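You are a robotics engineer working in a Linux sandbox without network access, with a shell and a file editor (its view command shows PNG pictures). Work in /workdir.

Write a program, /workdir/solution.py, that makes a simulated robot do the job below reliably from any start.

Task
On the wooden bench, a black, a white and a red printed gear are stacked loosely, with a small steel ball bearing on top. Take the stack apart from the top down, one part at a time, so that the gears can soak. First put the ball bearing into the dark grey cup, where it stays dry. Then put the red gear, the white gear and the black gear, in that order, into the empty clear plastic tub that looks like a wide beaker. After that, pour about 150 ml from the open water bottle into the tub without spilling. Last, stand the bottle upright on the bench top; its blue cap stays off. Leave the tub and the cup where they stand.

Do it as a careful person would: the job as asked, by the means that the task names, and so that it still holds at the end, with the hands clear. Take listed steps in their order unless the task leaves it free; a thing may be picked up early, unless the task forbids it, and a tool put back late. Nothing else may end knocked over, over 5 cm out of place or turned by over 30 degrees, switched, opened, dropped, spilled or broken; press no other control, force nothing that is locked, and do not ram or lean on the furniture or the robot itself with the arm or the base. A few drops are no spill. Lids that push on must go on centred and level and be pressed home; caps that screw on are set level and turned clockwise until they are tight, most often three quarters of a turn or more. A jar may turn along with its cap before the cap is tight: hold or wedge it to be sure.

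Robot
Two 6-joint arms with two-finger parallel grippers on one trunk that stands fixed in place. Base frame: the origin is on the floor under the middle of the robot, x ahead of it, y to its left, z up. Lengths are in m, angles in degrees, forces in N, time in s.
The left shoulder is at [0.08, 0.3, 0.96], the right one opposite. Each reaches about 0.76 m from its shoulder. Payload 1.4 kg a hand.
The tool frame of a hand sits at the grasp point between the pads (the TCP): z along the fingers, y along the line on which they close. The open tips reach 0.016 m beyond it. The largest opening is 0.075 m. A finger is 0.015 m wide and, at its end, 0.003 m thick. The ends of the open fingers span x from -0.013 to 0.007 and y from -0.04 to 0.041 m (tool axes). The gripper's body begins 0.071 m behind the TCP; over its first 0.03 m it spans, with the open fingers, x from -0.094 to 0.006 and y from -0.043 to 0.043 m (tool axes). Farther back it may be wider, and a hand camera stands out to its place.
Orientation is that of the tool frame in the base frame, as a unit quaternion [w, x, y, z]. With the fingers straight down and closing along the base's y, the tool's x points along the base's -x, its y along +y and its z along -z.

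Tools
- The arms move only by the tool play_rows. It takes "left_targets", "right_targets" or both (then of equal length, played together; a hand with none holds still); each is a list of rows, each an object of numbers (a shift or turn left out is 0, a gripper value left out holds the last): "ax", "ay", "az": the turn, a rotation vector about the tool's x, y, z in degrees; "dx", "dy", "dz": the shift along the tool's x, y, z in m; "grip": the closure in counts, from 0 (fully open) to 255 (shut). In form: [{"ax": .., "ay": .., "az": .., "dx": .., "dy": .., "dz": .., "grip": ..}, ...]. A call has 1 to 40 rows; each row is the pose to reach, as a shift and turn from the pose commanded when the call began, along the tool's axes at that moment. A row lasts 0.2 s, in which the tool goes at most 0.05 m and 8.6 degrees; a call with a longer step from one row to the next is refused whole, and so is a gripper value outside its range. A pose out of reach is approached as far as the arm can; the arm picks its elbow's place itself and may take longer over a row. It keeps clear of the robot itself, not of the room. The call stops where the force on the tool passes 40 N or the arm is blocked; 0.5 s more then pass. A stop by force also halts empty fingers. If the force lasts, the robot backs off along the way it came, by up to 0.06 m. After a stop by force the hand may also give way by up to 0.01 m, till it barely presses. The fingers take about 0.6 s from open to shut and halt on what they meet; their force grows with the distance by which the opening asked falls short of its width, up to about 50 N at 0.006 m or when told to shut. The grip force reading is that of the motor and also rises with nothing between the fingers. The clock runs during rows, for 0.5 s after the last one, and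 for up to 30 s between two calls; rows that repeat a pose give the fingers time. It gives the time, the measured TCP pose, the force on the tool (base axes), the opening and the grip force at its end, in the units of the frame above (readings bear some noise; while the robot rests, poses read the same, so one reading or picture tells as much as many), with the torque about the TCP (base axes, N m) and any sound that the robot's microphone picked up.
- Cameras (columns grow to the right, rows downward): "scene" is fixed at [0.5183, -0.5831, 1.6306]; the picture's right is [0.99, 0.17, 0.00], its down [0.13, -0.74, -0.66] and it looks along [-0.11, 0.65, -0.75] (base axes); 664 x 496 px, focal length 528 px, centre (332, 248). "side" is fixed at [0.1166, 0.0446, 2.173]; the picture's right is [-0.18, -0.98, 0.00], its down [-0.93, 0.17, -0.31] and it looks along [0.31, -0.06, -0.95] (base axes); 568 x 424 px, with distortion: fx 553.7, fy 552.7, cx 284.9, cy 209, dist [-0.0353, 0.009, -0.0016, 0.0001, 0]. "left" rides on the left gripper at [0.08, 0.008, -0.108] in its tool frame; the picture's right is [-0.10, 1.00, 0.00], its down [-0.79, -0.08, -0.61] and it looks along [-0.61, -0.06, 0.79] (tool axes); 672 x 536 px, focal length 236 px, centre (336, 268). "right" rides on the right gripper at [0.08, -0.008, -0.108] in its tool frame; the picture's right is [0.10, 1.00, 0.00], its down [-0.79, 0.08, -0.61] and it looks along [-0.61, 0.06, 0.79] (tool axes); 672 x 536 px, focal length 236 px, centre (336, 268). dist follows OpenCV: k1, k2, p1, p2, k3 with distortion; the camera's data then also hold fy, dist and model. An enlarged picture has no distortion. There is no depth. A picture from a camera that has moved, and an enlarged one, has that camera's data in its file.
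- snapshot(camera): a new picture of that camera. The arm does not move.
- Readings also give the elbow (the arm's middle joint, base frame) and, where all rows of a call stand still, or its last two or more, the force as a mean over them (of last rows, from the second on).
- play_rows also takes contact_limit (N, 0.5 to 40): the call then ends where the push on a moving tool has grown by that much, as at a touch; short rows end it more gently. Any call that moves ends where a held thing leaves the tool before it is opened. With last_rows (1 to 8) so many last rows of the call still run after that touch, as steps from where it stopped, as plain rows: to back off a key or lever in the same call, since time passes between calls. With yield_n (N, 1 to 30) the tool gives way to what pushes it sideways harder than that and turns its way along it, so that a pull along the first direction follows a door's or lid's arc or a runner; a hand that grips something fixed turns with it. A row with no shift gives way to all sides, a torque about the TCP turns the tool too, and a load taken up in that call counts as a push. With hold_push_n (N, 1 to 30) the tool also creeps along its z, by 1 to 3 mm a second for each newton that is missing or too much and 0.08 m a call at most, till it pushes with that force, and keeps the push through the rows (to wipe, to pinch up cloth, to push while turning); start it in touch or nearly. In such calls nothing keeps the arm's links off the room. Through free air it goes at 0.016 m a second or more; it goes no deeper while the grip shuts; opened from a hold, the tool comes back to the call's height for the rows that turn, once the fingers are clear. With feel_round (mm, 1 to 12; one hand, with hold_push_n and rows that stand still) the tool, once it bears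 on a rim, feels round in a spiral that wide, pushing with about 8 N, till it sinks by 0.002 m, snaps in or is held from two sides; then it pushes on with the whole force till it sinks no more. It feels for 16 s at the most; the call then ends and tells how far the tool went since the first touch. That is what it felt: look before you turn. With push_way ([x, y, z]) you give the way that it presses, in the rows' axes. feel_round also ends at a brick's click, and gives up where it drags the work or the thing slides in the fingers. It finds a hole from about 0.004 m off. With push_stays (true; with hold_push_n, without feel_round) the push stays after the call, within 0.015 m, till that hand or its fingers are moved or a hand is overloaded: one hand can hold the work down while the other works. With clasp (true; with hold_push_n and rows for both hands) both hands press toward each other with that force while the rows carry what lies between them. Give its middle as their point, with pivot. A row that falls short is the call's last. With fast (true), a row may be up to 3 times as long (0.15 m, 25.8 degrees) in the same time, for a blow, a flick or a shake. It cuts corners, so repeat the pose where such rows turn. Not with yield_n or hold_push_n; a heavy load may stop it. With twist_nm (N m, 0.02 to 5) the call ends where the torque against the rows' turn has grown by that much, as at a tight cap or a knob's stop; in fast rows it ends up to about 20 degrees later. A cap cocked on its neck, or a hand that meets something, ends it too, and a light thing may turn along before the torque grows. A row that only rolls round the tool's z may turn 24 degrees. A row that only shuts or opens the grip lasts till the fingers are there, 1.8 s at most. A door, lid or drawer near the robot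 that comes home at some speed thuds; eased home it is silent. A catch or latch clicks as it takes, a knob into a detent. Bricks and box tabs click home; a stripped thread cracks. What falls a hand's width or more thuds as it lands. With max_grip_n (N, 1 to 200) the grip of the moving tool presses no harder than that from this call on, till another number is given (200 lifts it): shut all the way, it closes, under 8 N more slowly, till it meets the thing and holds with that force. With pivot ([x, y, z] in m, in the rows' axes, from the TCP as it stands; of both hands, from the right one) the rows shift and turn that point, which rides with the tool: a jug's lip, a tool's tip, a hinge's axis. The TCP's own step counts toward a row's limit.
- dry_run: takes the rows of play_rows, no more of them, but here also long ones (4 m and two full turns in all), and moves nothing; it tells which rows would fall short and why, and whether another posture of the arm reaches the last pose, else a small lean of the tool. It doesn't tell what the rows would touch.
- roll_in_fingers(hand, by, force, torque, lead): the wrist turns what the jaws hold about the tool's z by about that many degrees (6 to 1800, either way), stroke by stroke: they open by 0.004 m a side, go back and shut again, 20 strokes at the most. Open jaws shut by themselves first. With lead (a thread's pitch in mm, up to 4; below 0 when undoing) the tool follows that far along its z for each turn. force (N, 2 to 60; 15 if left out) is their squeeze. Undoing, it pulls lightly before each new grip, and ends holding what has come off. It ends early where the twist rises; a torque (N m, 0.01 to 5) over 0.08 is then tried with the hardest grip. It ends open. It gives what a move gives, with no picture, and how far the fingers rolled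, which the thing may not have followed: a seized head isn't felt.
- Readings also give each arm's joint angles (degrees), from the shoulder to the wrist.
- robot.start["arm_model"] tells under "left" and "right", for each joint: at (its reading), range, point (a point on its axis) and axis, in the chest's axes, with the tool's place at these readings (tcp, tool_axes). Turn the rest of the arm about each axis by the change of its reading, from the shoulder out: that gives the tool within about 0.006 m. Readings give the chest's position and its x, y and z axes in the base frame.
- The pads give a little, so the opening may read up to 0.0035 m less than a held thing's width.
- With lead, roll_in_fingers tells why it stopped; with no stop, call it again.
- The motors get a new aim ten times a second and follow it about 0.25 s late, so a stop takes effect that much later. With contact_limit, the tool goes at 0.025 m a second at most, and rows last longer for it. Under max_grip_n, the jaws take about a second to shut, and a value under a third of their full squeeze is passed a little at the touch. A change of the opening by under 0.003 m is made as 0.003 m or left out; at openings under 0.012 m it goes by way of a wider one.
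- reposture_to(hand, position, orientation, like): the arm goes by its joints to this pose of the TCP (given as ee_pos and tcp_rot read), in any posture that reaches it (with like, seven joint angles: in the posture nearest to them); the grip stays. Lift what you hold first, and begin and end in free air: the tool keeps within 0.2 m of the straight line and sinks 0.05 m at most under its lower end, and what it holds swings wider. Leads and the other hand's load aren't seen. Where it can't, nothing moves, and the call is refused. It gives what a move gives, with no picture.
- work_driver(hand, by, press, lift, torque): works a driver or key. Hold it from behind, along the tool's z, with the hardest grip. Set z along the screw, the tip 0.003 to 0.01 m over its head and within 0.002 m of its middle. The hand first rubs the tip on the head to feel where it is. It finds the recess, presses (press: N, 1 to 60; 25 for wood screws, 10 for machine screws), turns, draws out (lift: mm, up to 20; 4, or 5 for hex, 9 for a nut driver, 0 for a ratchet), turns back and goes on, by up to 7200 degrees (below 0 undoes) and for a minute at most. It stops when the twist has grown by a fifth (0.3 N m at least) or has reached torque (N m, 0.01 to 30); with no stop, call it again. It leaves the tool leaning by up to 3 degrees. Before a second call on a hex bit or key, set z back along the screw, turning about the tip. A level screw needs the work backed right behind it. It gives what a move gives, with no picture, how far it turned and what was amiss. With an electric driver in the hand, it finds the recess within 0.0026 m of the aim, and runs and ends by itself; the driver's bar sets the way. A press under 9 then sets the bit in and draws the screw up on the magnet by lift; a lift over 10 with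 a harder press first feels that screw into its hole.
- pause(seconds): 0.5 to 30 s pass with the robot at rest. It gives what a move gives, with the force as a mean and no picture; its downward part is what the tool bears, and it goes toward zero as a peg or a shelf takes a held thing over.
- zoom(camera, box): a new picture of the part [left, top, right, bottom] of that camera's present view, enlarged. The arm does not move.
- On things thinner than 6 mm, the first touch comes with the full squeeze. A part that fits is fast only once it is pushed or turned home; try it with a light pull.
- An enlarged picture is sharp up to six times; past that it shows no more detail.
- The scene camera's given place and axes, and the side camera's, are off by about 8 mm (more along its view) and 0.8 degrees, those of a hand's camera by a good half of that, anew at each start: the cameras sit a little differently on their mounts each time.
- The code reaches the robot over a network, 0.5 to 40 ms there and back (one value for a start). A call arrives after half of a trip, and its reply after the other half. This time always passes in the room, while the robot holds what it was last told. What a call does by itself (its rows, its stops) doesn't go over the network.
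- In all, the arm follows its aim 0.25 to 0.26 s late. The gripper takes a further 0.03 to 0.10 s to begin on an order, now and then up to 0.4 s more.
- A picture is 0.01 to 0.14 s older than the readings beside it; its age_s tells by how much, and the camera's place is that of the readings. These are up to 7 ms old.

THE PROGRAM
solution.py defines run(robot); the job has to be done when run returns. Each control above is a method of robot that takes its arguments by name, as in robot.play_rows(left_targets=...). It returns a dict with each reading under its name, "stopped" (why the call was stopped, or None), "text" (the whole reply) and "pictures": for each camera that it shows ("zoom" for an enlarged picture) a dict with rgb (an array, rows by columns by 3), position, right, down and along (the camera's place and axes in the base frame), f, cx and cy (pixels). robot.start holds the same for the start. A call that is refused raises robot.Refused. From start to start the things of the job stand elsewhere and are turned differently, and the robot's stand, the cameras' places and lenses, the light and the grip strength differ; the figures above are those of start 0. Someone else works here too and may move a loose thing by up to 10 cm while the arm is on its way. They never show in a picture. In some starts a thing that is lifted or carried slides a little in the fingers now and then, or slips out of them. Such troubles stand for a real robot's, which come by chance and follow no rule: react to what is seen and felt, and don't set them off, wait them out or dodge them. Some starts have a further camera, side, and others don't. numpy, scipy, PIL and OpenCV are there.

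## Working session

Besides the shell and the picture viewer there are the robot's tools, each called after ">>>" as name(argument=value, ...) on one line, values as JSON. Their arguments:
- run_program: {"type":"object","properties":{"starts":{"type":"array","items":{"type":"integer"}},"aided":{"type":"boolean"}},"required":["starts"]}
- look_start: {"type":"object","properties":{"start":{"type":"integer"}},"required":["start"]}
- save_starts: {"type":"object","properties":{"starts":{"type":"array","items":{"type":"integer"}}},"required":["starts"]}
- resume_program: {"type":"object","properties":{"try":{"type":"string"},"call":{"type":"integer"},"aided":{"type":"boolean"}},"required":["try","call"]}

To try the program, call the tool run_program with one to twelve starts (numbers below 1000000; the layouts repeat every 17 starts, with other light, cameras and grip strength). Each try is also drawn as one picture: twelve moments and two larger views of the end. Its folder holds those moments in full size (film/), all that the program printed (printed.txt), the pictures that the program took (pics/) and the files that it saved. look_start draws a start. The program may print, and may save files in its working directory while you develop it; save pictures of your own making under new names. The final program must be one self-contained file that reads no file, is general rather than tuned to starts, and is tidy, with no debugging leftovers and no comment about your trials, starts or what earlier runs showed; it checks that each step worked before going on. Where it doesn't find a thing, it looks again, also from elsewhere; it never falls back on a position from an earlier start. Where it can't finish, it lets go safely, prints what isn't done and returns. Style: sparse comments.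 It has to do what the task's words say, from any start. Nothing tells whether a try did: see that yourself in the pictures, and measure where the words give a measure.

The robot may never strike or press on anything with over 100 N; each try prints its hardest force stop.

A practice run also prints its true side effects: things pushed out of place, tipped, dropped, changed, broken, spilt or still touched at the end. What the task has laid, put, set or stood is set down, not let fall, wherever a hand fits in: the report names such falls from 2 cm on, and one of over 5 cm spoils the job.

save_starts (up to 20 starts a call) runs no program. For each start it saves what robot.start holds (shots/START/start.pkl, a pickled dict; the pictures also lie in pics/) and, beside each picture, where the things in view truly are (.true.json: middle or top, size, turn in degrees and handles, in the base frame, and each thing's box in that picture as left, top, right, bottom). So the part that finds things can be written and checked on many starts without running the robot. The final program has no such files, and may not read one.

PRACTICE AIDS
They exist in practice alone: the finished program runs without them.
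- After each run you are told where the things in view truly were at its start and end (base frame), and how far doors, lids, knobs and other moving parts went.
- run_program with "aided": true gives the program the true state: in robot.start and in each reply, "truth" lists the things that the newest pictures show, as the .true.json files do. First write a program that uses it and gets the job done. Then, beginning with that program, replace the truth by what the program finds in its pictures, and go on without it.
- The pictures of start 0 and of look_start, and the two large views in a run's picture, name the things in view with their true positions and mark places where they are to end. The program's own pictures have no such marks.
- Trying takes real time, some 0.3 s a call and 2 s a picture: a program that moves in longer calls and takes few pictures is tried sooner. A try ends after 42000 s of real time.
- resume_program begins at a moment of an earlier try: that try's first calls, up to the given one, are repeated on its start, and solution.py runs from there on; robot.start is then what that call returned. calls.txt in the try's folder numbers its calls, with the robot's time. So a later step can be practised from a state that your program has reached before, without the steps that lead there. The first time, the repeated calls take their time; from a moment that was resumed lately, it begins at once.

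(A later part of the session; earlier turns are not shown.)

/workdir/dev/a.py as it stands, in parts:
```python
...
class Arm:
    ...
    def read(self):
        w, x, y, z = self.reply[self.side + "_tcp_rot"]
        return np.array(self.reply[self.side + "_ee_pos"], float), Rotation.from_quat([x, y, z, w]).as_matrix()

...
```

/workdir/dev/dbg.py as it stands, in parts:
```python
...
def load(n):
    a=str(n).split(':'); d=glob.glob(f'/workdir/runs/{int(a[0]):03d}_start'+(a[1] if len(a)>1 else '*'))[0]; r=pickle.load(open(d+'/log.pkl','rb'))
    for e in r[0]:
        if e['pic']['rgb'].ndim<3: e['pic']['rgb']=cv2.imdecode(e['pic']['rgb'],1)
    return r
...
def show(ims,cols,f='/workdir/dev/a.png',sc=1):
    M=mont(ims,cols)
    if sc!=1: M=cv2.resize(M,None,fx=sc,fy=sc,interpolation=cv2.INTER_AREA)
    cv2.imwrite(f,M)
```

```bash
cd /workdir/dev; cat po.py j3.py
```

```text
# ---------------------------------------------------------------- pouring

LEVELS = np.arange(0.004, 0.0601, 0.0005)


class Pour:
    """Tips the bottle over the tub while the other hand's camera watches."""

    def __init__(self, arm, watcher, tub, hold, way, spin):
        self.arm, self.watcher, self.tub, self.hold, self.way, self.spin = arm, watcher, tub, hold, way, spin
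        self.tip, self.seen = 0.0, None

    def poses(self, tips):
        return pour_path(self.tub, self.way, self.spin, self.hold, tips)

    def tip_to(self, tip, pace, gain=1.0):
        p, R = self.poses(np.linspace(self.tip, tip, int(abs(tip - self.tip) / 2) + 2)[1:])
        self.tip = tip
        self.arm.follow(joints_for(self.arm.side, p, R)[0], pace, gain)

    def aim(self):
        """Tips the bottle part way and corrects its pose till its neck is seen where it belongs over the tub."""
        for tip, reach, trust in ((45, 0.05, 0.8), (54, 0.02, 0.7), (70, 0.012, 0.0)):
            self.tip_to(tip, 0.5)
            p, tool = self.arm.pose()
            R = tool @ self.hold[1].T
            neck = self.seen + p + R @ (NECK - self.hold[0]) - self.tub
            view = self.watcher.look(neck - 0.02 * R[:, 2], 0.05 + reach)
            found, axes, fit = locate(view, SHAPES["neck"], neck, R, reach=reach, depth=0.008, lean=1 + 5 * trust)
            print('aim', tip, 'neck %.2f' % fit, ((found - neck) * 1000).round(1), np.degrees(np.cross(R[:, 2], axes[:, 2])), TRUE[NAMES['bottle']].get('tilt') if TRUE else '')
            if fit > 0.14:
                ray, sure = unit(found - view.eye), np.interp(fit, [0.18, 0.3], [0.2, 0.8])
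                found = view.eye + ray * (sure * norm(found - view.eye) + (1 - sure) * norm(neck - view.eye))
                R = rotation(trust * np.degrees(np.cross(R[:, 2], axes[:, 2]))) @ R
                self.hold = self.hold[0], R.T @ tool
                self.tub = p + R @ (NECK - self.hold[0]) - (found - self.seen)
        self.tip_to(72, 0.5)

    def look(self):
        """The colour of the tub's far wall at each level, and the brightness of its inside."""
        view = self.watcher.look(self.seen + 0.045 * UP, 0.085)
        R = turn(2, bearing_of(view.eye - self.seen))
        wall = np.array([ring(np.interp(z, [0.003, 0.075], INSIDE["tub"]), z, 100, 260, 90)[0] for z in LEVELS])
        inside = np.array([ring(r, z, n=60)[0] for r, z in zip(*choices((0.01, 0.02, 0.03), (0.01, 0.025, 0.04, 0.05)))])
        return (view.sample(view.layer("warm", 1.2), place(self.seen, R, wall)),
                view.sample(view.layer("light", 1.2), place(self.seen, R, inside)))

    def level(self, wall, dry):
        rise = (wall[6:] - wall[:-6]) / 0.15
        rise = np.minimum(rise, rise - (dry[6:] - dry[:-6]) / 0.15)
        strength = np.nan_to_num(rise / (1 + np.abs(rise))).mean(1)
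        return LEVELS[3:-3][np.argmax(strength)], strength.max()

    def fill(self):
        self.tip_to(74, 0.5, 0.25)
        dry, last = self.look()
        onset = None
        while self.tip < (100 if onset is None else min(onset + 10.5, 100)):
            self.tip_to(self.tip + (1.2 if onset is None else 0.6), 1.0, 0.25)
            wall, inside = self.look()
            stir, last = np.mean(np.abs(inside - last) > 0.25), inside
            if onset is None and stir > 0.02:
                onset = self.tip
            level, strength = self.level(wall, dry)
            STATE.setdefault('fill', []).append((self.tip, stir, level, strength))
            if onset and strength > 0.15 and 0.041 < level < 0.048 and self.tip > onset + 6:
                break
        self.tip_to(70, 1.3, 0.25)
        self.look()
        self.arm.robot.pause(seconds=1.5)
        print('onset', onset, 'end', STATE['fill'][-1], self.level(self.look()[0], dry))


# ---------------------------------------------------------------- the job

ASIDE, TILT = choices(np.arange(-80, 81, 5), np.arange(20, 56, 2.5))
AHEAD = {"cup": (-0.001, 0.006, 0.011, 0.014), "tub": (0.013, 0.013, 0.013, 0.013)}
BEST_TILT = {"cup": 25, "tub": 38}


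def slant_cost(part, dip):
    """The price of letting go with the part's far edge dipped by so many degrees."""
    if part == "bearing":
        return 0.0002 * np.abs(dip)
    return 0.0004 * np.abs(dip) + 0.003 * np.abs(dip - np.clip(dip, 0, 11 if part == "white" else 0))


class Job(Bench):

    def rest(self, vessel):
        """How high a vessel is filled with parts."""
        return 0.004 + sum(SIZES[name][0][1] for name, into in self.done.items() if into == vessel)

    def release_spots(self, part, vessel, R, middle):
        """The TCP's places from the vessel's foot for letting go of a part whose middle is held so, and the part's falls.

        The fingers get deepest with the part at the far wall, which also steadies the pile.
        """
        (radius, height), rest = SIZES[part][0], self.rest(vessel)
        wall = np.interp(rest, [0.003, 0.075], INSIDE[vessel]) - radius
        ahead = np.interp(norm(R[:, :2, 2]), [0.34, 0.5, 0.64, 0.77], AHEAD[vessel])[:, None] * unit(R[..., 2] * [1, 1, 0])
        goal = self.pile.get(vessel, ahead)
        if vessel in self.pile and norm(goal) > wall - 0.007:
            goal = unit(goal) * wall
        spots = goal + (rest + height / 2) * UP - (R @ middle[..., None])[..., 0]
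        fall = deepest(vessel, place(spots * [1, 1, 0], R, finger_points(2 * radius + 0.003))) - spots[:, 2]
        return spots + np.maximum(fall - 0.002, -0.007)[:, None] * UP, fall

    def rate_releases(self, arm, part, vessel, R, middle):
        spots, fall = self.release_spots(part, vessel, R, middle)
        stops = self.at[vessel] + arm.offset + np.stack([spots, spots * [1, 1, 0] + 0.135 * UP], 1)
        R = R[:, None] @ turn(1, [0, -9])
        score = self.rate_poses(arm, stops, R, opening=2 * SIZES[part][0][0] + 0.004, within=(vessel,), skip=(part,))
        return score - np.maximum(fall, -0.007) - 5 * np.maximum(fall - 0.04, 0)

    def plan_release(self, arm, part, vessel, middle, gripped):
        """The tool axes, as they will be read, that keep the part as flat as it lay when the axes read gripped."""
        tilt = np.degrees(np.arccos(-gripped[2, 2]))
        straight = bearing_of(self.at[vessel] - shoulder(arm.side))
        tilts = np.where(np.abs(TILT - tilt) <= 1.25, tilt, TILT)
        R = turn(2, straight + ASIDE - bearing_of(gripped[:, 2])) @ gripped @ turn(1, tilt - tilts)
        score = self.rate_releases(arm, part, vessel, arm.lean @ R, middle) - slant_cost(part, tilt - tilts)
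        i = np.argmax(score - 0.00004 * np.abs(ASIDE))
        if score[i] < -0.5:
            raise Trouble(f"the {arm.side} hand doesn't reach the {vessel}")
        return R[i]

    def plan_grasp(self, arm, part, vessel):
        """The tool axes for a grasp after which the part can be laid flat into the vessel."""
        R = facing(bearing_of(self.at[vessel] - shoulder(arm.side)) + ASIDE, TILT)
        middle = ((SIZES[part][0][1] / 2 * UP - over(np.zeros(3), part, R, 0))[:, None] @ R)[:, 0]
        later = (self.rate_releases(arm, part, vessel, R, middle) - slant_cost(part, TILT[:, None] - TILT)).max(1)
        foot = self.at[part] + arm.offset
        pile = [name for name in PARTS if name in self.at and norm((self.at[name] - self.at[part])[:2]) < 0.03]
        R = facing(bearing_of(foot - shoulder(arm.side)) + ASIDE, TILT)
        stops = np.stack([over(foot, part, R, up) for up in (0, 0.035, 0.065)], 1)
        score = later + self.rate_poses(arm, stops, R[:, None], opening=GAPE[part], within=pile)
        i = np.argmax(score - 0.0003 * np.abs(TILT - BEST_TILT[vessel]) - 0.00004 * np.abs(ASIDE))
        return score[i], arm, R[i]

    def close_on(self, arm, name, force, balls):
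        """Grips a thing that is covered by these balls."""
        p, R = arm.pose()
        arm.grip(0, max_grip_n=force)
        self.check_hold(arm, name)
        arm.home, arm.load = (name, p, R), np.c_[(balls[:, :3] - p) @ R, balls[:, 3]]

    def check_hold(self, arm, name):
        if not -0.008 < arm.width() - 2 * SIZES[name][0][0] < 0.002:
            raise Slipped(f"the fingers don't hold the {name}")

    def take(self, arm, part, R):
        """Grips a part and lifts it. Gives its middle in the tool's axes, and these axes as they were read."""
        radius, height = SIZES[part][0]
        arm.grip(GAPE[part])
        self.travel(arm, over(self.at[part] + arm.offset, part, R, 0.065), R)
        for up, reach in ((0.035, 0.05), (0.014, 0.012), (0, 0.008), (0, 0.006)):
            foot = self.sight(arm, part, reach, depth=max(0.012, 0.7 * reach), lean=3.0 if reach > 0.02 else 2.0,
                              trust=(0.6, 0.6) if part == "bearing" else (0.5, 0))
            arm.way_out = GAPE[part], over(foot, part, R, 0.065), R
            arm.settle(over(foot, part, R, up), R, 0.001 if up < 0.02 else 0.003, tries=3)
        self.close_on(arm, part, 20, np.r_[foot + height / 2 * UP, radius + 0.003][None])
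        _, p, gripped = arm.home
        arm.slide(p + 0.025 * UP, gripped, 0.5)
        arm.slide(arm.way_out[1], gripped, 0.5)
        self.check_hold(arm, part)
        arm.way_out = None
        return (foot + height / 2 * UP - p) @ gripped, arm.lean.T @ gripped

    def see_held(self, arm, part, middle, gripped):
        """The held part's middle as the hand's camera sees it now."""
        (p, R), half = arm.pose(), SIZES[part][0][1] / 2
        view, axes = arm.look(p + R @ middle, 0.045), arm.read()[1] @ gripped.T
        foot, axes, fit = locate(view, SHAPES[part], p + R @ middle - half * axes[:, 2], axes, 0.006, 0.002, 2.0)
        return (foot + half * axes[:, 2] - p) @ R if fit > 0.3 else middle

    def see_pile(self, arm, vessel, foot):
        """Tells whether the topmost part in a vessel lies where it is thought to, and notes its place if not."""
        inside = [name for name in PARTS if self.done.get(name) == vessel]
        if not inside:
            return True
        guess = foot + (self.rest(vessel) - SIZES[inside[0]][0][1]) * UP
        fit, found = on_level(arm.look(guess + 0.01 * UP, 0.055), SHAPES[inside[0]], guess, 0.018, 0.004, 2.0)
        if fit < 0.22 or norm((found - foot - self.pile[vessel])[:2]) < 0.006 * len(inside):
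            return True
        self.pile[vessel] = (found - foot) * [1, 1, 0]
        return False

    def stop_over(self, arm, part, vessel, axes, middle, foot, height):
        """The pose at this height over a vessel from which a part goes down clear of the rim."""
        R = arm.lean @ axes
        spot = self.release_spots(part, vessel, R[None], middle)[0][0]
        inward, leaned = np.interp(height - spot[2], [0.01, 0.025], [0.75, 0.5]), R @ turn(1, -np.arange(13))
        p = foot + (inward * (spot + R @ middle) - leaned @ middle) * [1, 1, 0] + height * UP
        i = np.argmax(np.minimum(joints_for(arm.side, p, arm.lean.T @ leaned)[1], 8))
        return p[i], leaned[i]

    def come_over(self, arm, part, vessel, middle, gripped):
        """Carries a part to just above its vessel, which is sought anew if it isn't there."""
        for _ in range(5):
            axes = self.plan_release(arm, part, vessel, middle, gripped)
            self.travel(arm, *self.stop_over(arm, part, vessel, axes, middle, self.at[vessel] + arm.offset, 0.135), 0.7)
            try:
                foot = self.sight(arm, vessel, 0.04, lean=3.0)
                arm.settle(*self.stop_over(arm, part, vessel, axes, middle, foot, 0.12), 0.0015, tries=3)
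                foot = self.sight(arm, vessel, 0.012)
                if self.see_pile(arm, vessel, foot):
                    return foot, axes
            except Moved:
                continue
            except Lost:
                self.find(vessel, arms=[arm])
        raise Trouble(f"the {arm.side} hand doesn't get over the {vessel}")

    def put(self, arm, part, vessel, middle, gripped):
        foot, axes = self.come_over(arm, part, vessel, middle, gripped)
        middle, R = self.see_held(arm, part, middle, gripped), arm.lean @ axes
        spot = self.release_spots(part, vessel, R[None], middle)[0][0]
        arm.way_out = 2 * SIZES[part][0][0] + 0.002, *self.stop_over(arm, part, vessel, axes, middle, foot, 0.135)
        arm.settle(*self.stop_over(arm, part, vessel, axes, middle, foot, spot[2] + 0.026), 0.0015, tries=1)
        arm.settle(*self.stop_over(arm, part, vessel, axes, middle, foot, spot[2] + 0.011), 0.001, 0.3, tries=3)
        arm.slide(foot + spot, R, 0.15, gain=0)
        self.check_hold(arm, part)
        self.done[part], self.pile[vessel] = vessel, (spot + R @ middle) * [1, 1, 0]
        self.foot, self.middle = foot, middle
        self.let_go(arm, 2 * SIZES[part][0][0])

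    def let_go(self, arm, width):
        """Opens the fingers inside a vessel, higher up where its rim is in their way, and leaves them free of it."""
        for _ in range(6):
            reached = arm.grip(width + 0.005)
            arm.grip(reached - 0.0032)
            if reached > width + 0.004:
                return
            p, R = arm.pose()
            arm.slide(p - 0.004 * R[:, 2], R, 0.3, gain=0)

    def move_part(self, part, vessel):
        self.survey()
        score, arm, R = max((self.plan_grasp(arm, part, vessel) for arm in self.arms), key=lambda plan: plan[0])
        if score < -0.5:
            raise Trouble(f"no arm can take the {part} to the {vessel}")
        held = self.take(arm, part, R)
        home = self.at.pop(part)
        try:
            self.put(arm, part, vessel, *held)
        except Trouble:
            self.at[part] = home
            raise
        arm.home, arm.load = None, arm.load[:0]
        self.park(arm)

    def plan_bottle(self, arm):
        foot = self.at["bottle"] + arm.offset
        straight = bearing_of(foot - shoulder(arm.side))
        heading, tilt = choices(straight + np.arange(-70, 71, 5), [62, 65, 68, 71, 74])
        R = facing(heading, tilt)
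        stops = np.stack([beside(foot, R, back) for back in (0.09, 0.045, 0)] + [beside(foot + 0.11 * UP, R, 0)], 1)
        score = self.rate_poses(arm, stops, R[:, None], opening=OPEN, skip=("bottle",))
        score -= 0.0005 * np.abs(tilt - 68) + 0.00005 * np.abs(heading - straight)
        i = np.argmax(score)
        R = facing(0, tilt[i])
        return score[i] + self.plan_pour(arm, (beside(0, R, 0), R))[0], arm, facing(heading[i], tilt[i])

    def take_bottle(self, arm, R):
        """Grips the bottle and lifts it. Gives the tool's pose in the bottle's axes."""
        arm.grip(OPEN)
        self.travel(arm, beside(self.at["bottle"] + arm.offset, R, 0.09) + 0.02 * UP, R)
        for back, reach, trust in ((0.07, 0.04, 0.7), (0.05, 0.012, 0.5), (0.03, 0.01, 0), (0, 0.008, 0)):
            foot = self.sight(arm, "bottle", reach, lean=3.0 if reach > 0.02 else 1.5, trust=(trust, trust), least=0.14)
            arm.way_out = OPEN, beside(foot, R, 0.09), R
            arm.settle(beside(foot, R, back), R, 0.0015 if back < 0.06 else 0.004, tries=3)
        self.close_on(arm, "bottle", 30, BOTTLE_BALLS + np.r_[foot, 0])
        _, p, R = arm.home
        for up in (0.04, 0.04, 0.11):
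            arm.slide(p + up * UP, R, 0.4)
            self.check_hold(arm, "bottle")
        arm.way_out = None
        axes = turn(2, -bearing_of(R[:, 2]))
        return axes @ (p - foot), axes @ R

    def set_down(self, arm):
        """Sets what the hand holds down where it came from, and lets go."""
        name, p, R = arm.home
        here = arm.pose()[0]
        top = max(here[2], p[2] + 0.11)
        for stop in (np.r_[here[:2], top], np.r_[p[:2], top])[2 * (norm((here - p)[:2]) < 0.02):]:
            arm.slide(stop, R if stop[0] == p[0] else None, 0.5)
        arm.look(p, 0.15)
        arm.settle(p + 0.015 * UP, R, 0.003, tries=2)
        if name == "bottle":
            arm.way_out = OPEN, p + beside(0, R, 0.09) - beside(0, R, 0), R
            for depth in (0.012, 0.02, 0.028):
                arm.slide(p - depth * UP, R, 0.3)
                if arm.pose()[0][2] > p[2] - depth + 0.006:
                    break
        else:
            arm.way_out = GAPE[name], p + 0.065 * UP, R
            arm.settle(p, R, tries=2)
        arm.look(p, 0.15)
        arm.home, arm.load = None, arm.load[:0]

    def plan_pour(self, arm, hold):
        """The bearing of the pour and the hand's turn about the bottle."""
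        s = 1 if arm.side == "right" else -1
        way, spin = choices(s * np.arange(30, 151, 10), s * np.arange(-60, 21, 5))
        tub = self.at["tub"] + arm.offset
        p, R = pour_path(tub, way, spin, hold, [0, 20, 40, 55, 70, 80, 90, 100])
        bottle = place(p, R, (np.r_[BOTTLE_BALLS[:, :3], [1.1 * NECK]] - hold[0]) @ hold[1])
        room = gap_to_posts(bottle[..., :-1, :], BOTTLE_BALLS[:, 3], self.posts(arm, ("bottle", "tub"))).min(-1)
        margin = joints_for(arm.side, p, R)[1].min(-1)
        score = self.rate_poses(arm, p, R, opening=0.063, skip=("bottle", "tub")) + 3 * np.minimum(room - 0.02, 0)
        score += 0.001 * np.minimum(margin, 12) - (bottle[:, -2, -1, 2] - tub[2] - 0.1)
        score -= 0.0001 * np.abs(way - 90 * s) + 0.0002 * np.abs(spin)
        i = np.argmax(score)
        return score[i], way[i], spin[i]

    def water(self):
        """Takes the bottle, pours what is still wanted and stands the bottle down again."""
        self.survey()
        score, arm, R = max(map(self.plan_bottle, self.arms), key=lambda plan: plan[0])
        if score < -0.5:
            raise Trouble("no arm can take the bottle")
        hold = self.take_bottle(arm, R)
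        home, watcher = self.at.pop("bottle"), self.other(arm)
        try:
            pour = self.line_up(arm, watcher, hold)
            try:
                pour.aim()
                pour.fill()
                self.done["water"] = "tub"
            finally:
                pour.tip_to(0, 0.5)
        finally:
            self.at["bottle"] = home
        self.park(watcher)
        self.set_down(arm)
        self.park(arm)

    def line_up(self, arm, watcher, hold):
        """Carries the bottle to the tub and brings the other hand's camera to watch."""
        for _ in range(4):
            score, *plan = self.plan_pour(arm, hold)
            if score < -0.5:
                break
            pour = Pour(arm, watcher, self.at["tub"] + arm.offset, hold, *plan)
            arm.slide(*(pose[0] for pose in pour.poses([0])), 0.5)
            balls, radii = arm.balls(joints_for(arm.side, *pour.poses([0, 30, 60, 90]))[0])
            self.watch(watcher, self.at["tub"] + 0.04 * UP, 42, pour.way + 180, (balls.reshape(-1, 3), np.tile(radii, 4)))
            pour.seen = watcher.measure(SHAPES["tub"], self.at["tub"] + watcher.offset, 0.045, 0.025, 3.5, (1, 1), 0.12)
            if pour.seen is not None:
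                return pour
            self.park(watcher)
            self.find("tub", arms=[watcher])
            self.park(watcher)
        raise Trouble("the bottle can't be lined up with the tub")

    def prepare(self):
        for arm in self.arms:
            arm.slide(arm.pose()[0] + [-0.04, 0, 0.06], pace=0.5)
            self.park(arm)
            arm.find_fingers()

    def recover(self, slipped):
        for arm in sorted(self.arms, key=lambda arm: bool(arm.home)):
            if arm.home and not slipped:
                self.set_down(arm)
            arm.home, arm.load = None, arm.load[:0]
            self.park(arm)

    def attempt(self, step, *arguments):
        """Runs a step; after trouble the hands let go safely and it begins anew."""
        for _ in range(6):
            try:
                step(*arguments)
                return True
            except Trouble as trouble:
                print(trouble)
                self.recover(isinstance(trouble, Slipped))
        return False


def run(robot):
    job = Job(robot)
    job.prepare()
    for part in PARTS[::-1]:
        if not job.attempt(job.move_part, part, "cup" if part == "bearing" else "tub"):
            return
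    job.attempt(job.water)
    job.survey()
```

```bash
cd /workdir/dev; cat hook.py relook.py nopour.py dbg.py lm.py mv.py mk.sh ed.py; ls
```

```text
# ---- dev hook
import pickle, traceback, sys, time
np.set_printoptions(precision=1, suppress=True, linewidth=200)
NAMES={'bearing':'ball bearing','red':'red printed gear','white':'white printed gear','black':'black printed gear','cup':'grey bead cup','tub':'clear soak tub','bottle':'distilled water bottle','cap':'lid'}
LOG=[];MOVES=[];TRUE={};TAG=[''];LAST=[None];NOTE=[];STATE={}
def slim(r): return {k:v for k,v in r.items() if k not in('pictures','truth')}
def true_foot(n):
    t=TRUE[NAMES[n]]; return np.r_[t['centre'][:2],t['foot_top_z'][0]]
def where():
    f=sys._getframe(2); out=[]; name=''
    while f:
        if f.f_code.co_name in('find','survey','take','come_over','put','take_bottle','set_down','line_up','aim','fill','park','find_fingers','recover','hunt','see_pile','see_held','dev_release'): out.append(f.f_code.co_name)
        name=name or (f.f_code.co_name not in('run','_run') and (f.f_locals.get('name') or f.f_locals.get('part'))) or ''
        f=f.f_back
    return (out[0] if out else '')+' '+(name if isinstance(name,str) else '')
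def flush():
    v=LAST[0]; LAST[0]=None
    if v is not None: e=LOG[-1]; e['pic']=dict(e['pic'],position=v.eye,right=v.axes[0],down=v.axes[1],along=v.axes[2])
class Spy:
    def __init__(s,r):
        s.r=r; s.start=r.start; s.Refused=r.Refused; s.last=r.start; s.note(r.start)
    def note(s,r):
        for t in r.get('truth') or []: TRUE[t['name']]=t
    def __getattr__(s,name):
        f=getattr(s.r,name)
        def call(**kw):
            r=f(**kw); s.note(r)
            if name in('zoom','snapshot'):
                pic=r['pictures']['zoom' if name=='zoom' else kw['camera']]
                flush(); pic=dict(pic); w=where(); pic['rgb']=cv2.imencode('.png',pic['rgb'])[1] if w.startswith('fill') else cv2.imencode('.jpg',pic['rgb'],[cv2.IMWRITE_JPEG_QUALITY,98,cv2.IMWRITE_JPEG_SAMPLING_FACTOR,cv2.IMWRITE_JPEG_SAMPLING_FACTOR_444])[1]
                LOG.append(dict(tag=w,wall=time.time(),cam=kw['camera'],pic=pic,T=dict(TRUE),read=slim(s.last),clock=r.get('clock'),call=len(MOVES)+len(LOG)))
            else:
                s.last=r; MOVES.append((name,kw,slim(r),where()))
            return r
        return call
_zoom_on=zoom_on
def zoom_on(*a):
    v=_zoom_on(*a); LOG[-1]['view']=(v.eye,v.axes); LAST[0]=v; return v
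_locate=locate
def locate(view,shape,foot,*a,**k):
    r=_locate(view,shape,foot,*a,**k); n=[k for k,v in SHAPES.items() if v is shape][0]
    LOG[-1].setdefault('fits',[]).append((n,foot,*r)); return r
_print=print
def print(*a,**k): _print('[%d/%d]'%(len(LOG),len(MOVES)),*a,**k)
_run=run
def run(robot):
    t0=time.process_time()
    try: _run(Spy(robot))
    except Exception: print(traceback.format_exc()[-1500:])
    finally:
        flush()
        pickle.dump((LOG,MOVES,STATE),open('log.pkl','wb')); print('cpu %.0f clock %.0f'%(time.process_time()-t0,MOVES[-1][2]['clock']))
_let_go=Job.let_go
def let_go(self,arm,width):
    dev_release(self,arm,width)
def dev_release(self,arm,width):
    p,R=arm.pose(); arm.look(p-.01*UP,.06); n=list(self.done)[-1]; v=self.done[n]; F=turn(2,bearing_of(R[:,2]))
    if TRUE and v=='tub':
        true=np.array(TRUE[NAMES[n]]['centre'])-true_foot(v); bel=p+R@self.middle-self.foot
        lag=(p-tool_pose(arm.side,arm.goal)[0])@F
        print(n,'true',true@F*1000,'-believed',(true-bel)@F*1000,'lag',lag*1000,'lean',rotvec(arm.lean)@F,'gh %.1f'%(1000*((R@(CORNER-self.middle))[2]+SIZES[n][0][1]/2)))
    k=len(MOVES); _let_go(self,arm,width); arm.look(p-.01*UP,.06)
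    if len(MOVES)-k>2: print('retries',[m[2][arm.side+'_gripper_width'] for m in MOVES[k:]])
Job.let_go=let_go
def fill(self): self.look()
Pour.fill=fill
def fill(self): self.look()
Pour.fill=fill
import sys,glob,pickle,time,json
sys.path.insert(0,'/workdir/dev')
from mont import mont
def load(n):
    a=str(n).split(':'); d=glob.glob(f'/workdir/runs/{int(a[0]):03d}_start'+(a[1] if len(a)>1 else '*'))[0]; r=pickle.load(open(d+'/log.pkl','rb'))
    for e in r[0]:
        if e['pic']['rgb'].ndim<3: e['pic']['rgb']=cv2.imdecode(e['pic']['rgb'],1)
    return r
def draw(view,shape,foot,axes,im=None,col=(0,255,0)):
    if im is None: im=view.rgb[...,::-1].copy()
    to=(view.eye-foot)@axes; eye=np.array([norm(to[:2]),0,to[2]]); R=axes@turn(2,bearing_of(to))
    for pts,*_ in shape.build(eye):
        for u,v in view.pixel(place(foot,R,pts)): cv2.circle(im,(int((u-.5)*16),int((v-.5)*16)),14,col,-1,cv2.LINE_AA,4)
    return im
def leanof(axes): return np.degrees([-axes[1,2],axes[0,2]])
def truefoot(e,n):
    t=e['T'][n]; return np.r_[t['centre'][:2],t['foot_top_z'][0]]
def dims(v,build,mid,foot,axes,p0,sp=.001,widths=(.002,.001,.0005,.00025),n=150):
    def sc(X,w): return np.array([Shape(lambda e:build(e,*r[5:]),mid,0,0).rate(v,(foot+mid*axes[:,2]+r[:3])[None],(axes@turn(0,r[3])@turn(1,r[4]))[None],w)[0] for r in X])
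    y,s=climb(sc,np.r_[np.zeros(5),p0],[.001]*3+[.4,.4]+[sp]*len(p0),widths,n,7)
    A=axes@turn(0,y[3])@turn(1,y[4]); return foot+mid*axes[:,2]+y[:3]-mid*A[:,2],A,y[5:],s
def side(v,foot,axes,r0,r1,z0,z1,s,step=.01):
    to=(v.eye-foot)@axes; R=axes@turn(2,bearing_of(to))
    r,z=np.meshgrid(np.arange(r0,r1,1/s),np.arange(z1,z0,-1/s))
    c=np.abs(r)/norm(to[:2]); P=np.stack([np.abs(r)*c,r*np.sqrt(1-c*c),z],-1)@R.T+foot
    uv=(v.pixel(P)-.5).astype(np.float32); im=cv2.remap(v.rgb[...,::-1],uv,None,cv2.INTER_CUBIC); ov=im.copy()
    for t in np.arange(-.2,.2,step):
        x=int(round((t-r0)*s));y=int(round((z1-t)*s)); cv2.line(ov,(x,0),(x,3000),(0,255,0));cv2.line(ov,(0,y),(3000,y),(0,255,0))
    im=cv2.addWeighted(im,.8,ov,.2,0)
    for t in np.arange(-.2,.2,step):
        x=int(round((t-r0)*s));y=int(round((z1-t)*s)); cv2.putText(im,'%d'%round(t*1000),(x+1,10),0,.35,(0,255,255)); cv2.putText(im,'%d'%round(t*1000),(1,y-1),0,.35,(0,255,255))
    return im
def show(ims,cols,f='/workdir/dev/a.png',sc=1):
    M=mont(ims,cols)
    if sc!=1: M=cv2.resize(M,None,fx=sc,fy=sc,interpolation=cv2.INTER_AREA)
    cv2.imwrite(f,M)
# lm.py run[:start] -> list; lm.py run cols scale idx... -> a.png (fits drawn with +)
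import sys
exec(open('/workdir/solution.py').read().split('# ---- dev hook')[0].split('Job.water=')[0]); exec(open('/workdir/dev/dbg.py').read())
np.set_printoptions(precision=0,suppress=True,linewidth=200)
L=load(sys.argv[1])[0]
if len(sys.argv) in(2,4):
    a,b=map(int,sys.argv[2:]) if len(sys.argv)==4 else (0,999); last=None
    for i,e in list(enumerate(L))[a:b]:
        k=e['cam'][0]+':'+e['tag']
        if k!=last: print('|',i,k,end=' ')
        last=k; print(*['%.0f'%(100*f[4])+('(%.0f)'%(1000*norm(f[2]-f[1])) if norm(f[2]-f[1])>.006 else '') for f in e.get('fits',[])] or '-',end=' ')
    sys.exit()
cols,sc=int(sys.argv[2]),float(sys.argv[3]); ims=[]
for a in sys.argv[4:]:
    i=int(a.strip('+')); im=L[i]['pic']['rgb'][...,::-1].copy()
    if '+' in a:
        for n,g,f,A,s in L[i].get('fits',[]): draw(View(L[i]['pic']),SHAPES[n],f,A,im)
    if L[i]['cam']!='scene' and L[i]['pic']['down'][2]>0: im=im[::-1,::-1].copy()
    if sc!=1: im=cv2.resize(im,None,fx=sc,fy=sc,interpolation=cv2.INTER_AREA)
    cv2.putText(im,f"{i} {L[i]['cam']} {L[i]['tag']}",(3,14),0,0.5,(0,255,255),1); ims.append(im)
cv2.imwrite('/workdir/dev/a.png',mont(ims,cols))
import sys,pickle,glob,numpy as np
exec(open('/workdir/dev/k.py').read()); exec(open('/workdir/dev/dbg.py').read())
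np.set_printoptions(precision=3,suppress=True,linewidth=220)
L,M=load(sys.argv[1])[:2]; a,b=(int(sys.argv[2]),int(sys.argv[3])) if len(sys.argv)>2 else (0,999)
for i,(name,kw,r,tag) in enumerate(M):
    if not a<=i<b: continue
    h='left' if 'left_targets' in kw else 'right'; rows=kw.get(h+'_targets',[])
    t=r['text'].split('\n')[0][:230] if len(sys.argv)>4 else ''
    print(i,tag,h[0],len(rows),'t%.0f'%r['clock'],np.array(r[h+'_ee_pos']),np.array(r[h+'_joint angles']).round(0),np.array(r[h+'_ft_force']).round(0),r[h+'_gripper_width'],r['stopped'] or '',t)
#!/bin/sh
# mk.sh [extra dev files...]  -> solution.py
cd /workdir/dev; cat k.py v0.py s.py a.py pl.py j2.py po.py j3.py "$@" > ../solution.py; python3 -m py_compile ../solution.py
def sub(f,*pairs):
    s=open('/workdir/dev/'+f).read()
    for a,b in zip(pairs[::2],pairs[1::2]):
        assert s.count(a)==1,(f,a,s.count(a)); s=s.replace(a,b)
    open('/workdir/dev/'+f,'w').write(s)
a.png
a.py
dbg.py
e1.py
e2.py
ed.py
fr.py
grid.py
hook.py
j0.py
j1.py
j2.py
j3.py
j3_b.py
j3_old.py
k.py
kin_check.py
lay.py
lm.py
m.py
m0.png
m1.png
m2.png
mk.sh
mkp.sh
mont.py
mv.py
nopour.py
p2.py
p3.py
p3r.py
p4r.py
p5r.py
p_base.py
pl.py
pnp.py
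po.py
pr1.py
pr2.py
pr3.py
relook.py
s.py
summ.py
t1.py
t10.py
t11.py
t12.py
t13.py
t14.py
t15.py
t16.py
t17.py
t18.py
t19.py
t2.py
t20.py
t21.py
t22.py
t23.py
t24.py
t25.py
t26.py
t27.py
t3.py
t4.py
t5.py
t6.py
t7.py
t8.py
t9.py
v0.py
```

```bash
cd /workdir/runs; ls | tail -30; ls 016_start42 025_start98; grep -rl "stay" --include=*.txt . | head; cat 025_start98/printed.txt | head -40; nproc; free -g
```

```text
017_start55
017_start56
017_start57
017_start63
017_start65
018_start51
018_start55
018_start57
019_start55
019_start57
020_start55
020_start57
021_start51
021_start53
022_start10
022_start2
023_start10
023_start2
024_start68
024_start70
024_start72
024_start74
024_start80
024_start82
025_start101
025_start68
025_start72
025_start82
025_start86
025_start98
016_start42:
calls.txt
film
film.png
log.pkl
pics
printed.txt
solution.py

025_start98:
calls.txt
film
film.png
log.pkl
pics
printed.txt
solution.py
[17/15] no way for the left arm
[45/68] red true [11.4 -0.1 32. ] -believed [-2.1 -0.3  3.2] lag [0.4 0.2 3.5] lean [3.3 2.5 0.2] gh 11.5
[59/91] white true [15. -0. 40.] -believed [-3.   0.3  1.4] lag [ 3.  -0.3  6.3] lean [ 3.6  2.9 -0. ] gh 9.2
[71/112] no way for the left arm
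[86/143] black true [ 5.   0.9 54. ] -believed [-8.2 -0.8  3.5] lag [ 0.3 -0.2  1.8] lean [-0.1 -1.5 -0.1] gh 6.7
[96/160] aim 45 neck 0.30 [5.5 3.6 3.3] [ 1.  -2.6  2.4] 40
[97/161] aim 54 neck 0.27 [-0.4  5.8  2.1] [ 0.3 -0.1  0.2] 51
[98/162] aim 70 neck 0.11 [-0.4  4.1  0.1] [ 1.4 -0.6  1.6] 66
[104/172] cpu 19 clock 460
2
               total        used        free      shared  buff/cache   available
Mem:               3           0           3           0           0           3
Swap:              0           0           0
```

```bash
cd /workdir/dev; cat t18.py t5.py t22.py t27.py; python3 mv.py 25:98 | head -60 | cut -c1-150
```

```text
import sys
exec(open('/workdir/solution.py').read().split('# ---- dev hook')[0]); exec(open('/workdir/dev/dbg.py').read())
np.set_printoptions(precision=0,suppress=True,linewidth=200)
L=load(sys.argv[1])[0]
N={'red':'red printed gear','white':'white printed gear','black':'black printed gear','tub':'clear soak tub','bottle':'distilled water bottle'}
t0=None
for i,e in enumerate(L):
    if e['tag'].split()[0] in('fill','aim','line_up','set_down') or i==len(L)-1:
        T=e['T']; c=np.array(T[N['tub']]['centre']); t0=c if t0 is None else t0
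        print(i,e['tag'][:4],'%.1f'%e['read']['clock'],'w%.0f'%(e.get('wall',0)-L[0].get('wall',0)),'tub',(c-t0)*1000,*[f"{n[0]}{(np.array(T[N[n]]['centre'])-np.r_[c[:2],.85])*1000}{T[N[n]].get('tilt','')}" for n in('red','white','black','bottle')])
import sys
exec(open('/workdir/solution.py').read().split('# ---- dev hook')[0]); exec(open('/workdir/dev/dbg.py').read())
import lay
np.set_printoptions(precision=3,suppress=True,linewidth=200)
class Rb: pass
def ht(R): return '%4.0f/%2.0f'%(bearing_of(R[:,2]),np.degrees(np.arccos(-R[2,2])))
def setpose(a,p,R): a.read=lambda:(p,R)
for i in range(17):
    r=Rb(); r.start=pickle.load(open(f'/workdir/shots/{i}/start.pkl','rb')); J=Job(r); L=lay.layout(i)
    J.at={k:np.r_[v,BENCH] for k,v in L.items() if k in('cup','tub','bottle')}; J.back=L['stack'][0]+.13
    for a in J.arms:
        sg=1 if a.side=='left' else -1; setpose(a,np.array([0.28, 0.4 * sg, 1.0]), facing(10 * sg, 20))
    t0=time.time(); sc,a,R=max(map(J.plan_bottle,J.arms),key=lambda p:p[0]); foot=J.at['bottle']; p=beside(foot,R,0)
    q=joints_for(a.side,beside(foot,R,.09)+.02*UP,R)[0]; path=route(a.side,a.posture(),q,lambda q:J.room(a,q),.025)
    out='%s %s sc%3.0f path%d cap %3.0f'%(a.side[0],ht(R),sc*1000,len(path or []),1000*gap_to_posts(*arm_balls(a.side,joints_for(a.side,np.array([p,beside(foot,R,.09)]),R)[0]),[(*L.get('cap',(0,0)),.018,BENCH+.016)]).min())
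    ax=turn(2,-bearing_of(R[:,2])); hold=ax@(p-foot),ax@R; b=BOTTLE_BALLS+np.r_[foot,0]; a.load=np.c_[(b[:,:3]-p)@R,b[:,3]]; a.width=lambda:.061; del J.at['bottle']
    _,way,spin=J.plan_pour(a,hold); ps,Rs=pour_path(J.at['tub'],way,spin,hold,np.arange(0,101,10)); out+=" lip %s"%((place(ps,Rs,((1.1*NECK-hold[0])@hold[1])[None])[[8,9,10],0,2]-BENCH-.0135)*1000).round(); q,m=joints_for(a.side,ps,Rs)
    out+=' | way %4d spin %4d margin %2.0f room %3.0f hand %3.0f fing %3.0f'%(way,spin,m.min(),1000*J.room(a,q,skip=('tub',)).min(),1000*gap_to_posts(*arm_balls(a.side,q),J.posts(a)).min(),1000*gap_to_posts(place(ps,Rs,finger_points(.064)),0,J.posts(a)).min())
    setpose(a,ps[0],Rs[0]); balls,radii=a.balls(joints_for(a.side,*pour_path(J.at['tub'],way,spin,hold,[0,30,60,90]))[0]); w=J.other(a)
    def tr(arm,p,R,pace=1):
        global out
        q,m=joints_for(arm.side,p,R); path=route(arm.side,arm.posture(),q,lambda q:J.room(arm,q),.025)
        e=p+R@arm.eye-J.at['tub']-.04*UP; out+=' d%3.0f el%2.0f'%(1000*norm(e),np.degrees(np.arcsin(unit(e)[2]))); out+=' | watch %s m%3.0f room %3.0f arm %3.0f path%d'%(ht(R),m,1000*J.room(arm,q),1000*gap_to_balls(*arm_balls(arm.side,q),balls.reshape(-1,3),np.tile(radii,4)),len(path or []))
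    J.travel=tr; J.watch(w,J.at['tub']+.04*UP,42,way+180,(balls.reshape(-1,3),np.tile(radii,4)))
    print('%2d'%i,out,'%.1fs'%(time.time()-t0))
exec(open('/workdir/solution.py').read().split('# ---- dev hook')[0])
import pickle,time
from lay import layout
np.set_printoptions(precision=0,suppress=True,linewidth=200)
class Rb: pass
for i in range(17):
    rb=Rb(); rb.start=pickle.load(open(f'/workdir/shots/{i}/start.pkl','rb')); J=Job(rb); L=layout(i)
    for a in J.arms:
        s=1 if a.side=='left' else -1; a.read=(lambda s=s:(np.array([.28,.4*s,1.]),facing(10*s,20)))
    for n in('cup','tub','bottle'): J.at[n]=np.r_[L[n],BENCH]
    for n in PARTS: J.at[n]=np.r_[L['stack'],BENCH+LEVEL.get(n,0)]
    J.back=L['stack'][0]+.13; out=[]; t0=time.process_time()
    for part in PARTS[::-1]:
        v='cup' if part=='bearing' else 'tub'
        sc,arm,R=max((J.plan_grasp(a,part,v) for a in J.arms),key=lambda p:p[0])
        mid=(SIZES[part][0][1]/2*UP-over(np.zeros(3),part,R,0))@R; J.at.pop(part)
        R2=J.plan_release(arm,part,v,mid,R); spot,fall=J.release_spots(part,v,R2[None],mid)
        J.done[part]=v; J.pile[v]=(spot[0]+R2@mid)*[1,1,0]
        tl=lambda R:np.degrees(np.arccos(-R[2,2]))
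        out.append('%s %s t%.0f>%.0f h%.0f f%.0f c%s'%(part[:2],arm.side[0],tl(R),tl(R2),bearing_of(R2[:,2]),fall[0]*1000,J.pile[v][:2]*1000))
    print(i,' | '.join(out),'%.1fs'%(time.process_time()-t0))
import sys
exec(open('/workdir/solution.py').read().split('# ---- dev hook')[0].split('_let_go=')[0]); exec(open('/workdir/dev/dbg.py').read())
np.set_printoptions(precision=0,suppress=True,linewidth=200)
N={'red':'red printed gear','white':'white printed gear','black':'black printed gear','tub':'clear soak tub'}
def ht(r,h):
    w,x,y,z=r[h+'_tcp_rot']; R=Rotation.from_quat([x,y,z,w]).as_matrix(); return bearing_of(R[:,2]),np.degrees(np.arccos(-R[2,2]))
for run in sys.argv[1:]:
    L,M=load(run)[:2]; print(run)
    idx=[i for i,e in enumerate(L) if e['tag'].startswith('dev_release')][2::2]
    for n,i in zip(('red','white','black'),idx):
        k=[j for j in range(i,len(L)) if L[j]['tag']=='find tub'][0]; h,t=ht(L[i]['read'],L[i]['cam']); F=turn(2,h)
        c=lambda j:np.r_[L[j]['T'][N['tub']]['centre'][:2],.85]
        f=lambda j,n:f"{((np.array(L[j]['T'][N[n]]['centre'])-c(j))@F*1000).round()+0}{L[j]['T'][N[n]].get('tilt','')}"
        b={'white':'red','black':'white'}.get(n)
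        print(' ',i,n[0],'h%.0f t%.0f'%(h,t),f(i,n),'>',f(k,n),*(['|',f(i,b),'>',f(k,b)] if b else []),'| tub',*[((c(j)-c(i-1))@F*1000)[:2].round()+0 for j in(i,k)])
0   l 7 t2 [0.359 0.301 0.945] [-0. 16.  0. 95. 70. 90. -0.] [3. 0. 0.] 0.0749  
1 park  l 7 t4 [0.279 0.399 1.001] [-25. -15.   0. 113.  63.  85. -15.] [5. 2. 3.] 0.0749  
2   r 7 t6 [ 0.355 -0.302  0.944] [-0. 16.  0. 95. 70. 90. -0.] [ 4.  0. -1.] 0.0749  
3 park  r 6 t8 [ 0.282 -0.401  1.001] [-25. -15.   0. 113.  62.  85. -15.] [ 4. -2.  3.] 0.0749  
4 take bearing l 1 t12 [0.279 0.399 1.001] [-25. -16.   0. 113.  63.  85. -15.] [2. 0. 2.] 0.0341  
5 take bearing l 23 t17 [0.571 0.034 0.982] [28. 46.  0. 46. 48. 90.  0.] [ 3. -2.  1.] 0.0341  
6 take bearing l 12 t20 [0.58  0.017 0.962] [28. 48.  0. 49. 42. 89.  2.] [ 4. -1.  2.] 0.0341  
7 take bearing l 11 t23 [0.582 0.016 0.941] [28. 47.  0. 55. 36. 88.  2.] [-6.  2. -1.] 0.0341  
8 take bearing l 10 t25 [0.582 0.018 0.942] [28. 47.  0. 55. 36. 88.  2.] [ 4. -3.  1.] 0.0341  
9 take bearing l 10 t28 [0.583 0.017 0.943] [28. 47.  0. 54. 36. 88.  2.] [ 4. -2.  2.] 0.0341  
10 take bearing l 11 t31 [0.584 0.016 0.927] [28. 47.  0. 58. 33. 88.  2.] [-8.  4. -2.] 0.0341  
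11 take bearing l 10 t33 [0.585 0.017 0.928] [28. 47.  0. 58. 32. 88.  2.] [ 5. -3.  1.] 0.0341  
12 take bearing l 1 t35 [0.585 0.017 0.928] [28. 47.  0. 58. 32. 88.  2.] [ 2. -2.  1.] 0.0208  
13 take bearing l 3 t36 [0.586 0.016 0.956] [28. 47.  0. 52. 38. 88.  2.] [ 2. -1.  1.] 0.0208  
14 take bearing l 4 t37 [0.573 0.024 0.988] [28. 45.  0. 48. 45. 88.  2.] [ 0. -1. -2.] 0.0208  
15 set_down bearing l 14 t41 [0.585 0.017 0.944] [28. 48.  0. 54. 36. 88.  2.] [ 0. -0.  0.] 0.0208  
16 set_down bearing l 11 t43 [0.586 0.016 0.933] [28. 47.  0. 57. 33. 88.  2.] [0. 1. 0.] 0.0208  
17 set_down bearing l 10 t46 [0.584 0.017 0.929] [28. 47.  0. 58. 33. 88.  2.] [-4.  3. -1.] 0.0208  
18 park  l 1 t47 [0.585 0.016 0.929] [28. 47.  0. 58. 32. 88.  2.] [0. 0. 0.] 0.0338  
19 park  l 6 t48 [0.586 0.017 0.993] [28. 50.  0. 38. 49. 88.  2.] [-0. -1.  0.] 0.0338  
20 park  l 24 t54 [0.278 0.398 0.998] [-25. -16.   0. 114.  62.  85. -15.] [6. 0. 3.] 0.0338  
21 take bearing l 1 t55 [0.278 0.399 0.998] [-25. -16.   0. 114.  62.  85. -15.] [ 3. -0.  1.] 0.0338  
22 take bearing l 23 t60 [0.576 0.023 0.993] [28. 46.  0. 45. 46. 90. -0.] [ 6. -3.  3.] 0.0338  
23 take bearing l 12 t64 [0.577 0.018 0.958] [28. 44.  0. 57. 36. 89.  1.] [ 4. -2.  2.] 0.0338  
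24 take bearing l 10 t66 [0.578 0.018 0.962] [28. 44.  0. 56. 36. 88.  1.] [-8.  4. -4.] 0.0338  
25 take bearing l 11 t69 [0.582 0.017 0.942] [28. 44.  0. 61. 30. 88.  1.] [ 4. -2.  1.] 0.0338  
26 take bearing l 10 t72 [0.582 0.019 0.945] [27. 44.  0. 61. 30. 87.  1.] [-9.  5. -2.] 0.0338  
27 take bearing l 10 t74 [0.583 0.018 0.944] [28. 44.  0. 61. 30. 87.  1.] [-4.  2. -1.] 0.0338  
28 take bearing l 11 t77 [0.585 0.016 0.928] [28. 45.  0. 64. 26. 87.  2.] [ 3. -2.  1.] 0.0338  
29 take bearing l 10 t79 [0.583 0.016 0.928] [28. 44.  0. 64. 27. 87.  1.] [ 0. -0.  1.] 0.0338  
30 take bearing l 10 t82 [0.584 0.016 0.928] [28. 44.  0. 64. 26. 87.  2.] [-1.  0. -0.] 0.0338  
31 take bearing l 10 t84 [0.586 0.016 0.929] [27. 45.  0. 64. 26. 87.  2.] [-1.  0. -0.] 0.0338  
32 take bearing l 1 t86 [0.586 0.016 0.93 ] [27. 45.  0. 63. 27. 87.  2.] [ 1. -1.  0.] 0.0208  
33 take bearing l 3 t87 [0.585 0.016 0.953] [28. 44.  0. 58. 32. 87.  2.] [-6.  4. -2.] 0.0208  
34 take bearing l 4 t88 [0.575 0.022 0.99 ] [27. 42.  0. 54. 39. 87.  2.] [ 7. -3.  0.] 0.0208  
35 come_over bearing l 10 t91 [0.631 0.133 1.004] [14. 48.  0. 40. 48. 83. -3.] [-2. -1.  1.] 0.0208  
36 come_over bearing l 12 t94 [0.63  0.142 0.978] [14. 50.  0. 40. 49. 82. -4.] [ 5. -2.  2.] 0.0208  
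37 come_over bearing l 10 t97 [0.629 0.142 0.977] [14. 49.  0. 42. 48. 82. -4.] [-3.  0. -1.] 0.0208  
38 come_over bearing l 10 t99 [0.631 0.141 0.981] [14. 50.  0. 40. 48. 82. -4.] [ 4. -2.  2.] 0.0208  
39 put bearing l 13 t102 [0.63  0.139 0.941] [14. 50.  0. 47. 43. 82. -4.] [-2.  1. -0.] 0.0208  
40 put bearing l 12 t105 [0.633 0.139 0.927] [14. 50.  0. 51. 39. 82. -4.] [-1.  0.  0.] 0.0208  
41 put bearing l 5 t107 [0.633 0.138 0.915] [14. 51.  0. 52. 37. 82. -4.] [-6.  1. -1.] 0.0208  
42 dev_release bearing l 1 t108 [0.636 0.137 0.918] [14. 51.  0. 51. 37. 82. -4.] [-6.  3. -1.] 0.0268  
43 dev_release bearing l 1 t109 [0.636 0.137 0.918] [14. 51.  0. 51. 37. 82. -4.] [-4.  2.  0.] 0.0239  
44 park bearing l 7 t111 [0.63  0.14  0.996] [14. 49.  0. 39. 49. 82. -4.] [-5.  2. -3.] 0.0239  
45 park bearing l 20 t116 [0.279 0.4   1.002] [-25. -15.   0. 112.  64.  85. -15.] [3. 0. 3.] 0.0239  
46 take red l 1 t117 [0.278 0.401 1.002] [-26. -15.   0. 112.  64.  85. -15.] [ 2. -0.  2.] 0.0676  
47 take red l 22 t123 [0.573 0.027 0.983] [28. 48.  0. 41. 51. 90.  0.] [ 2. -1.  0.] 0.0676  
48 take red l 12 t126 [0.579 0.013 0.953] [28. 51.  0. 44. 46. 88.  2.] [-3.  1. -1.] 0.0676  
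49 take red l 10 t128 [0.581 0.014 0.952] [28. 51.  0. 44. 46. 88.  1.] [-6.  3. -2.] 0.0676  
50 take red l 10 t131 [0.581 0.014 0.957] [28. 51.  0. 43. 46. 89.  2.] [ 4. -2.  1.] 0.0676  
51 take red l 12 t134 [0.584 0.012 0.936] [28. 51.  0. 47. 42. 88.  1.] [-1.  1.  1.] 0.0676  
52 take red l 10 t136 [0.583 0.014 0.934] [28. 51.  0. 48. 41. 88.  1.] [ 6. -1.  1.] 0.0676  
53 take red l 10 t139 [0.585 0.014 0.933] [28. 51.  0. 48. 41. 88.  2.] [ 1. -0. -0.] 0.0676  
54 take red l 11 t142 [0.587 0.014 0.921] [28. 52.  0. 50. 38. 88.  1.] [ 2. -1.  0.] 0.0676  
55 take red l 10 t144 [0.585 0.014 0.92 ] [28. 51.  0. 51. 38. 88.  1.] [-2.  1. -1.] 0.0676  
56 take red l 10 t147 [0.585 0.014 0.916] [28. 52.  0. 51. 38. 88.  2.] [ 4. -3.  1.] 0.0676  
57 take red l 10 t149 [0.583 0.014 0.918] [28. 51.  0. 51. 38. 88.  1.] [-9.  6. -2.] 0.0676  
58 take red l 10 t152 [0.586 0.013 0.921] [28. 51.  0. 51. 38. 88.  2.] [ 0. -0.  0.] 0.0676  
59 take red l 1 t154 [0.586 0.013 0.921] [28. 51.  0. 51. 38. 88.  2.] [-1.  0.  0.] 0.0429  Traceback (most recent call last):
  File "/workdir/dev/mv.py", line 9, in <module>
    print(i,tag,h[0],len(rows),'t%.0f'%r['clock'],np.array(r[h+'_ee_pos']),np.array(r[h+'_joint angles']).round(0),np.array(r[h+'_ft_force']).round(0),r[h+'_gripper_width'],r['stopped'] or '',t)
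    ~~~~~^^^^^^^^^^^^^^^^^^^^^^^^^^^^^^^^^^^^^^^^^^^^^^^^^^^^^^^^^^^^^^^^^^^^^^^^^^^^^^^^^^^^^^^^^^^^^^^^^^^^^^^^^^^^^^^^^^^^^^^^^^^^^^^^^^^^^^^^^^^^^^^^^^^^^^^^^^^^^^^^^^^^^^^^^^^^^^^^^^^^^^^^^
BrokenPipeError: [Errno 32] Broken pipe
```

```bash
cd /workdir/dev; cp j3.py j3_c.py; cp j2.py j2_c.py; cp a.py a_c.py; cp po.py po_c.py
cat > t28.py <<'E'
import sys
exec(open('/workdir/solution.py').read().split('# ---- dev hook')[0]); exec(open('/workdir/dev/dbg.py').read())
ims=[]
for run in sys.argv[1:]:
    L=load(run)[0]
    for i,e in enumerate(L):
        if e['tag'].split()[0] in('aim','fill') and len([1 for x in ims if x[0]==run])<4:
            im=e['pic']['rgb'][...,::-1].copy()
            if e['pic']['down'][2]>0: im=im[::-1,::-1].copy()
            cv2.putText(im,f"{run} {i} {e['tag']} "+' '.join('%.2f'%f[4] for f in e.get('fits',[])),(3,24),0,0.8,(0,255,255),2); ims.append((run,im))
show([x[1] for x in ims],4,sc=.55)
E
python3 t28.py 25:68 25:82 25:98 25:72
```

```text
(no output)
```

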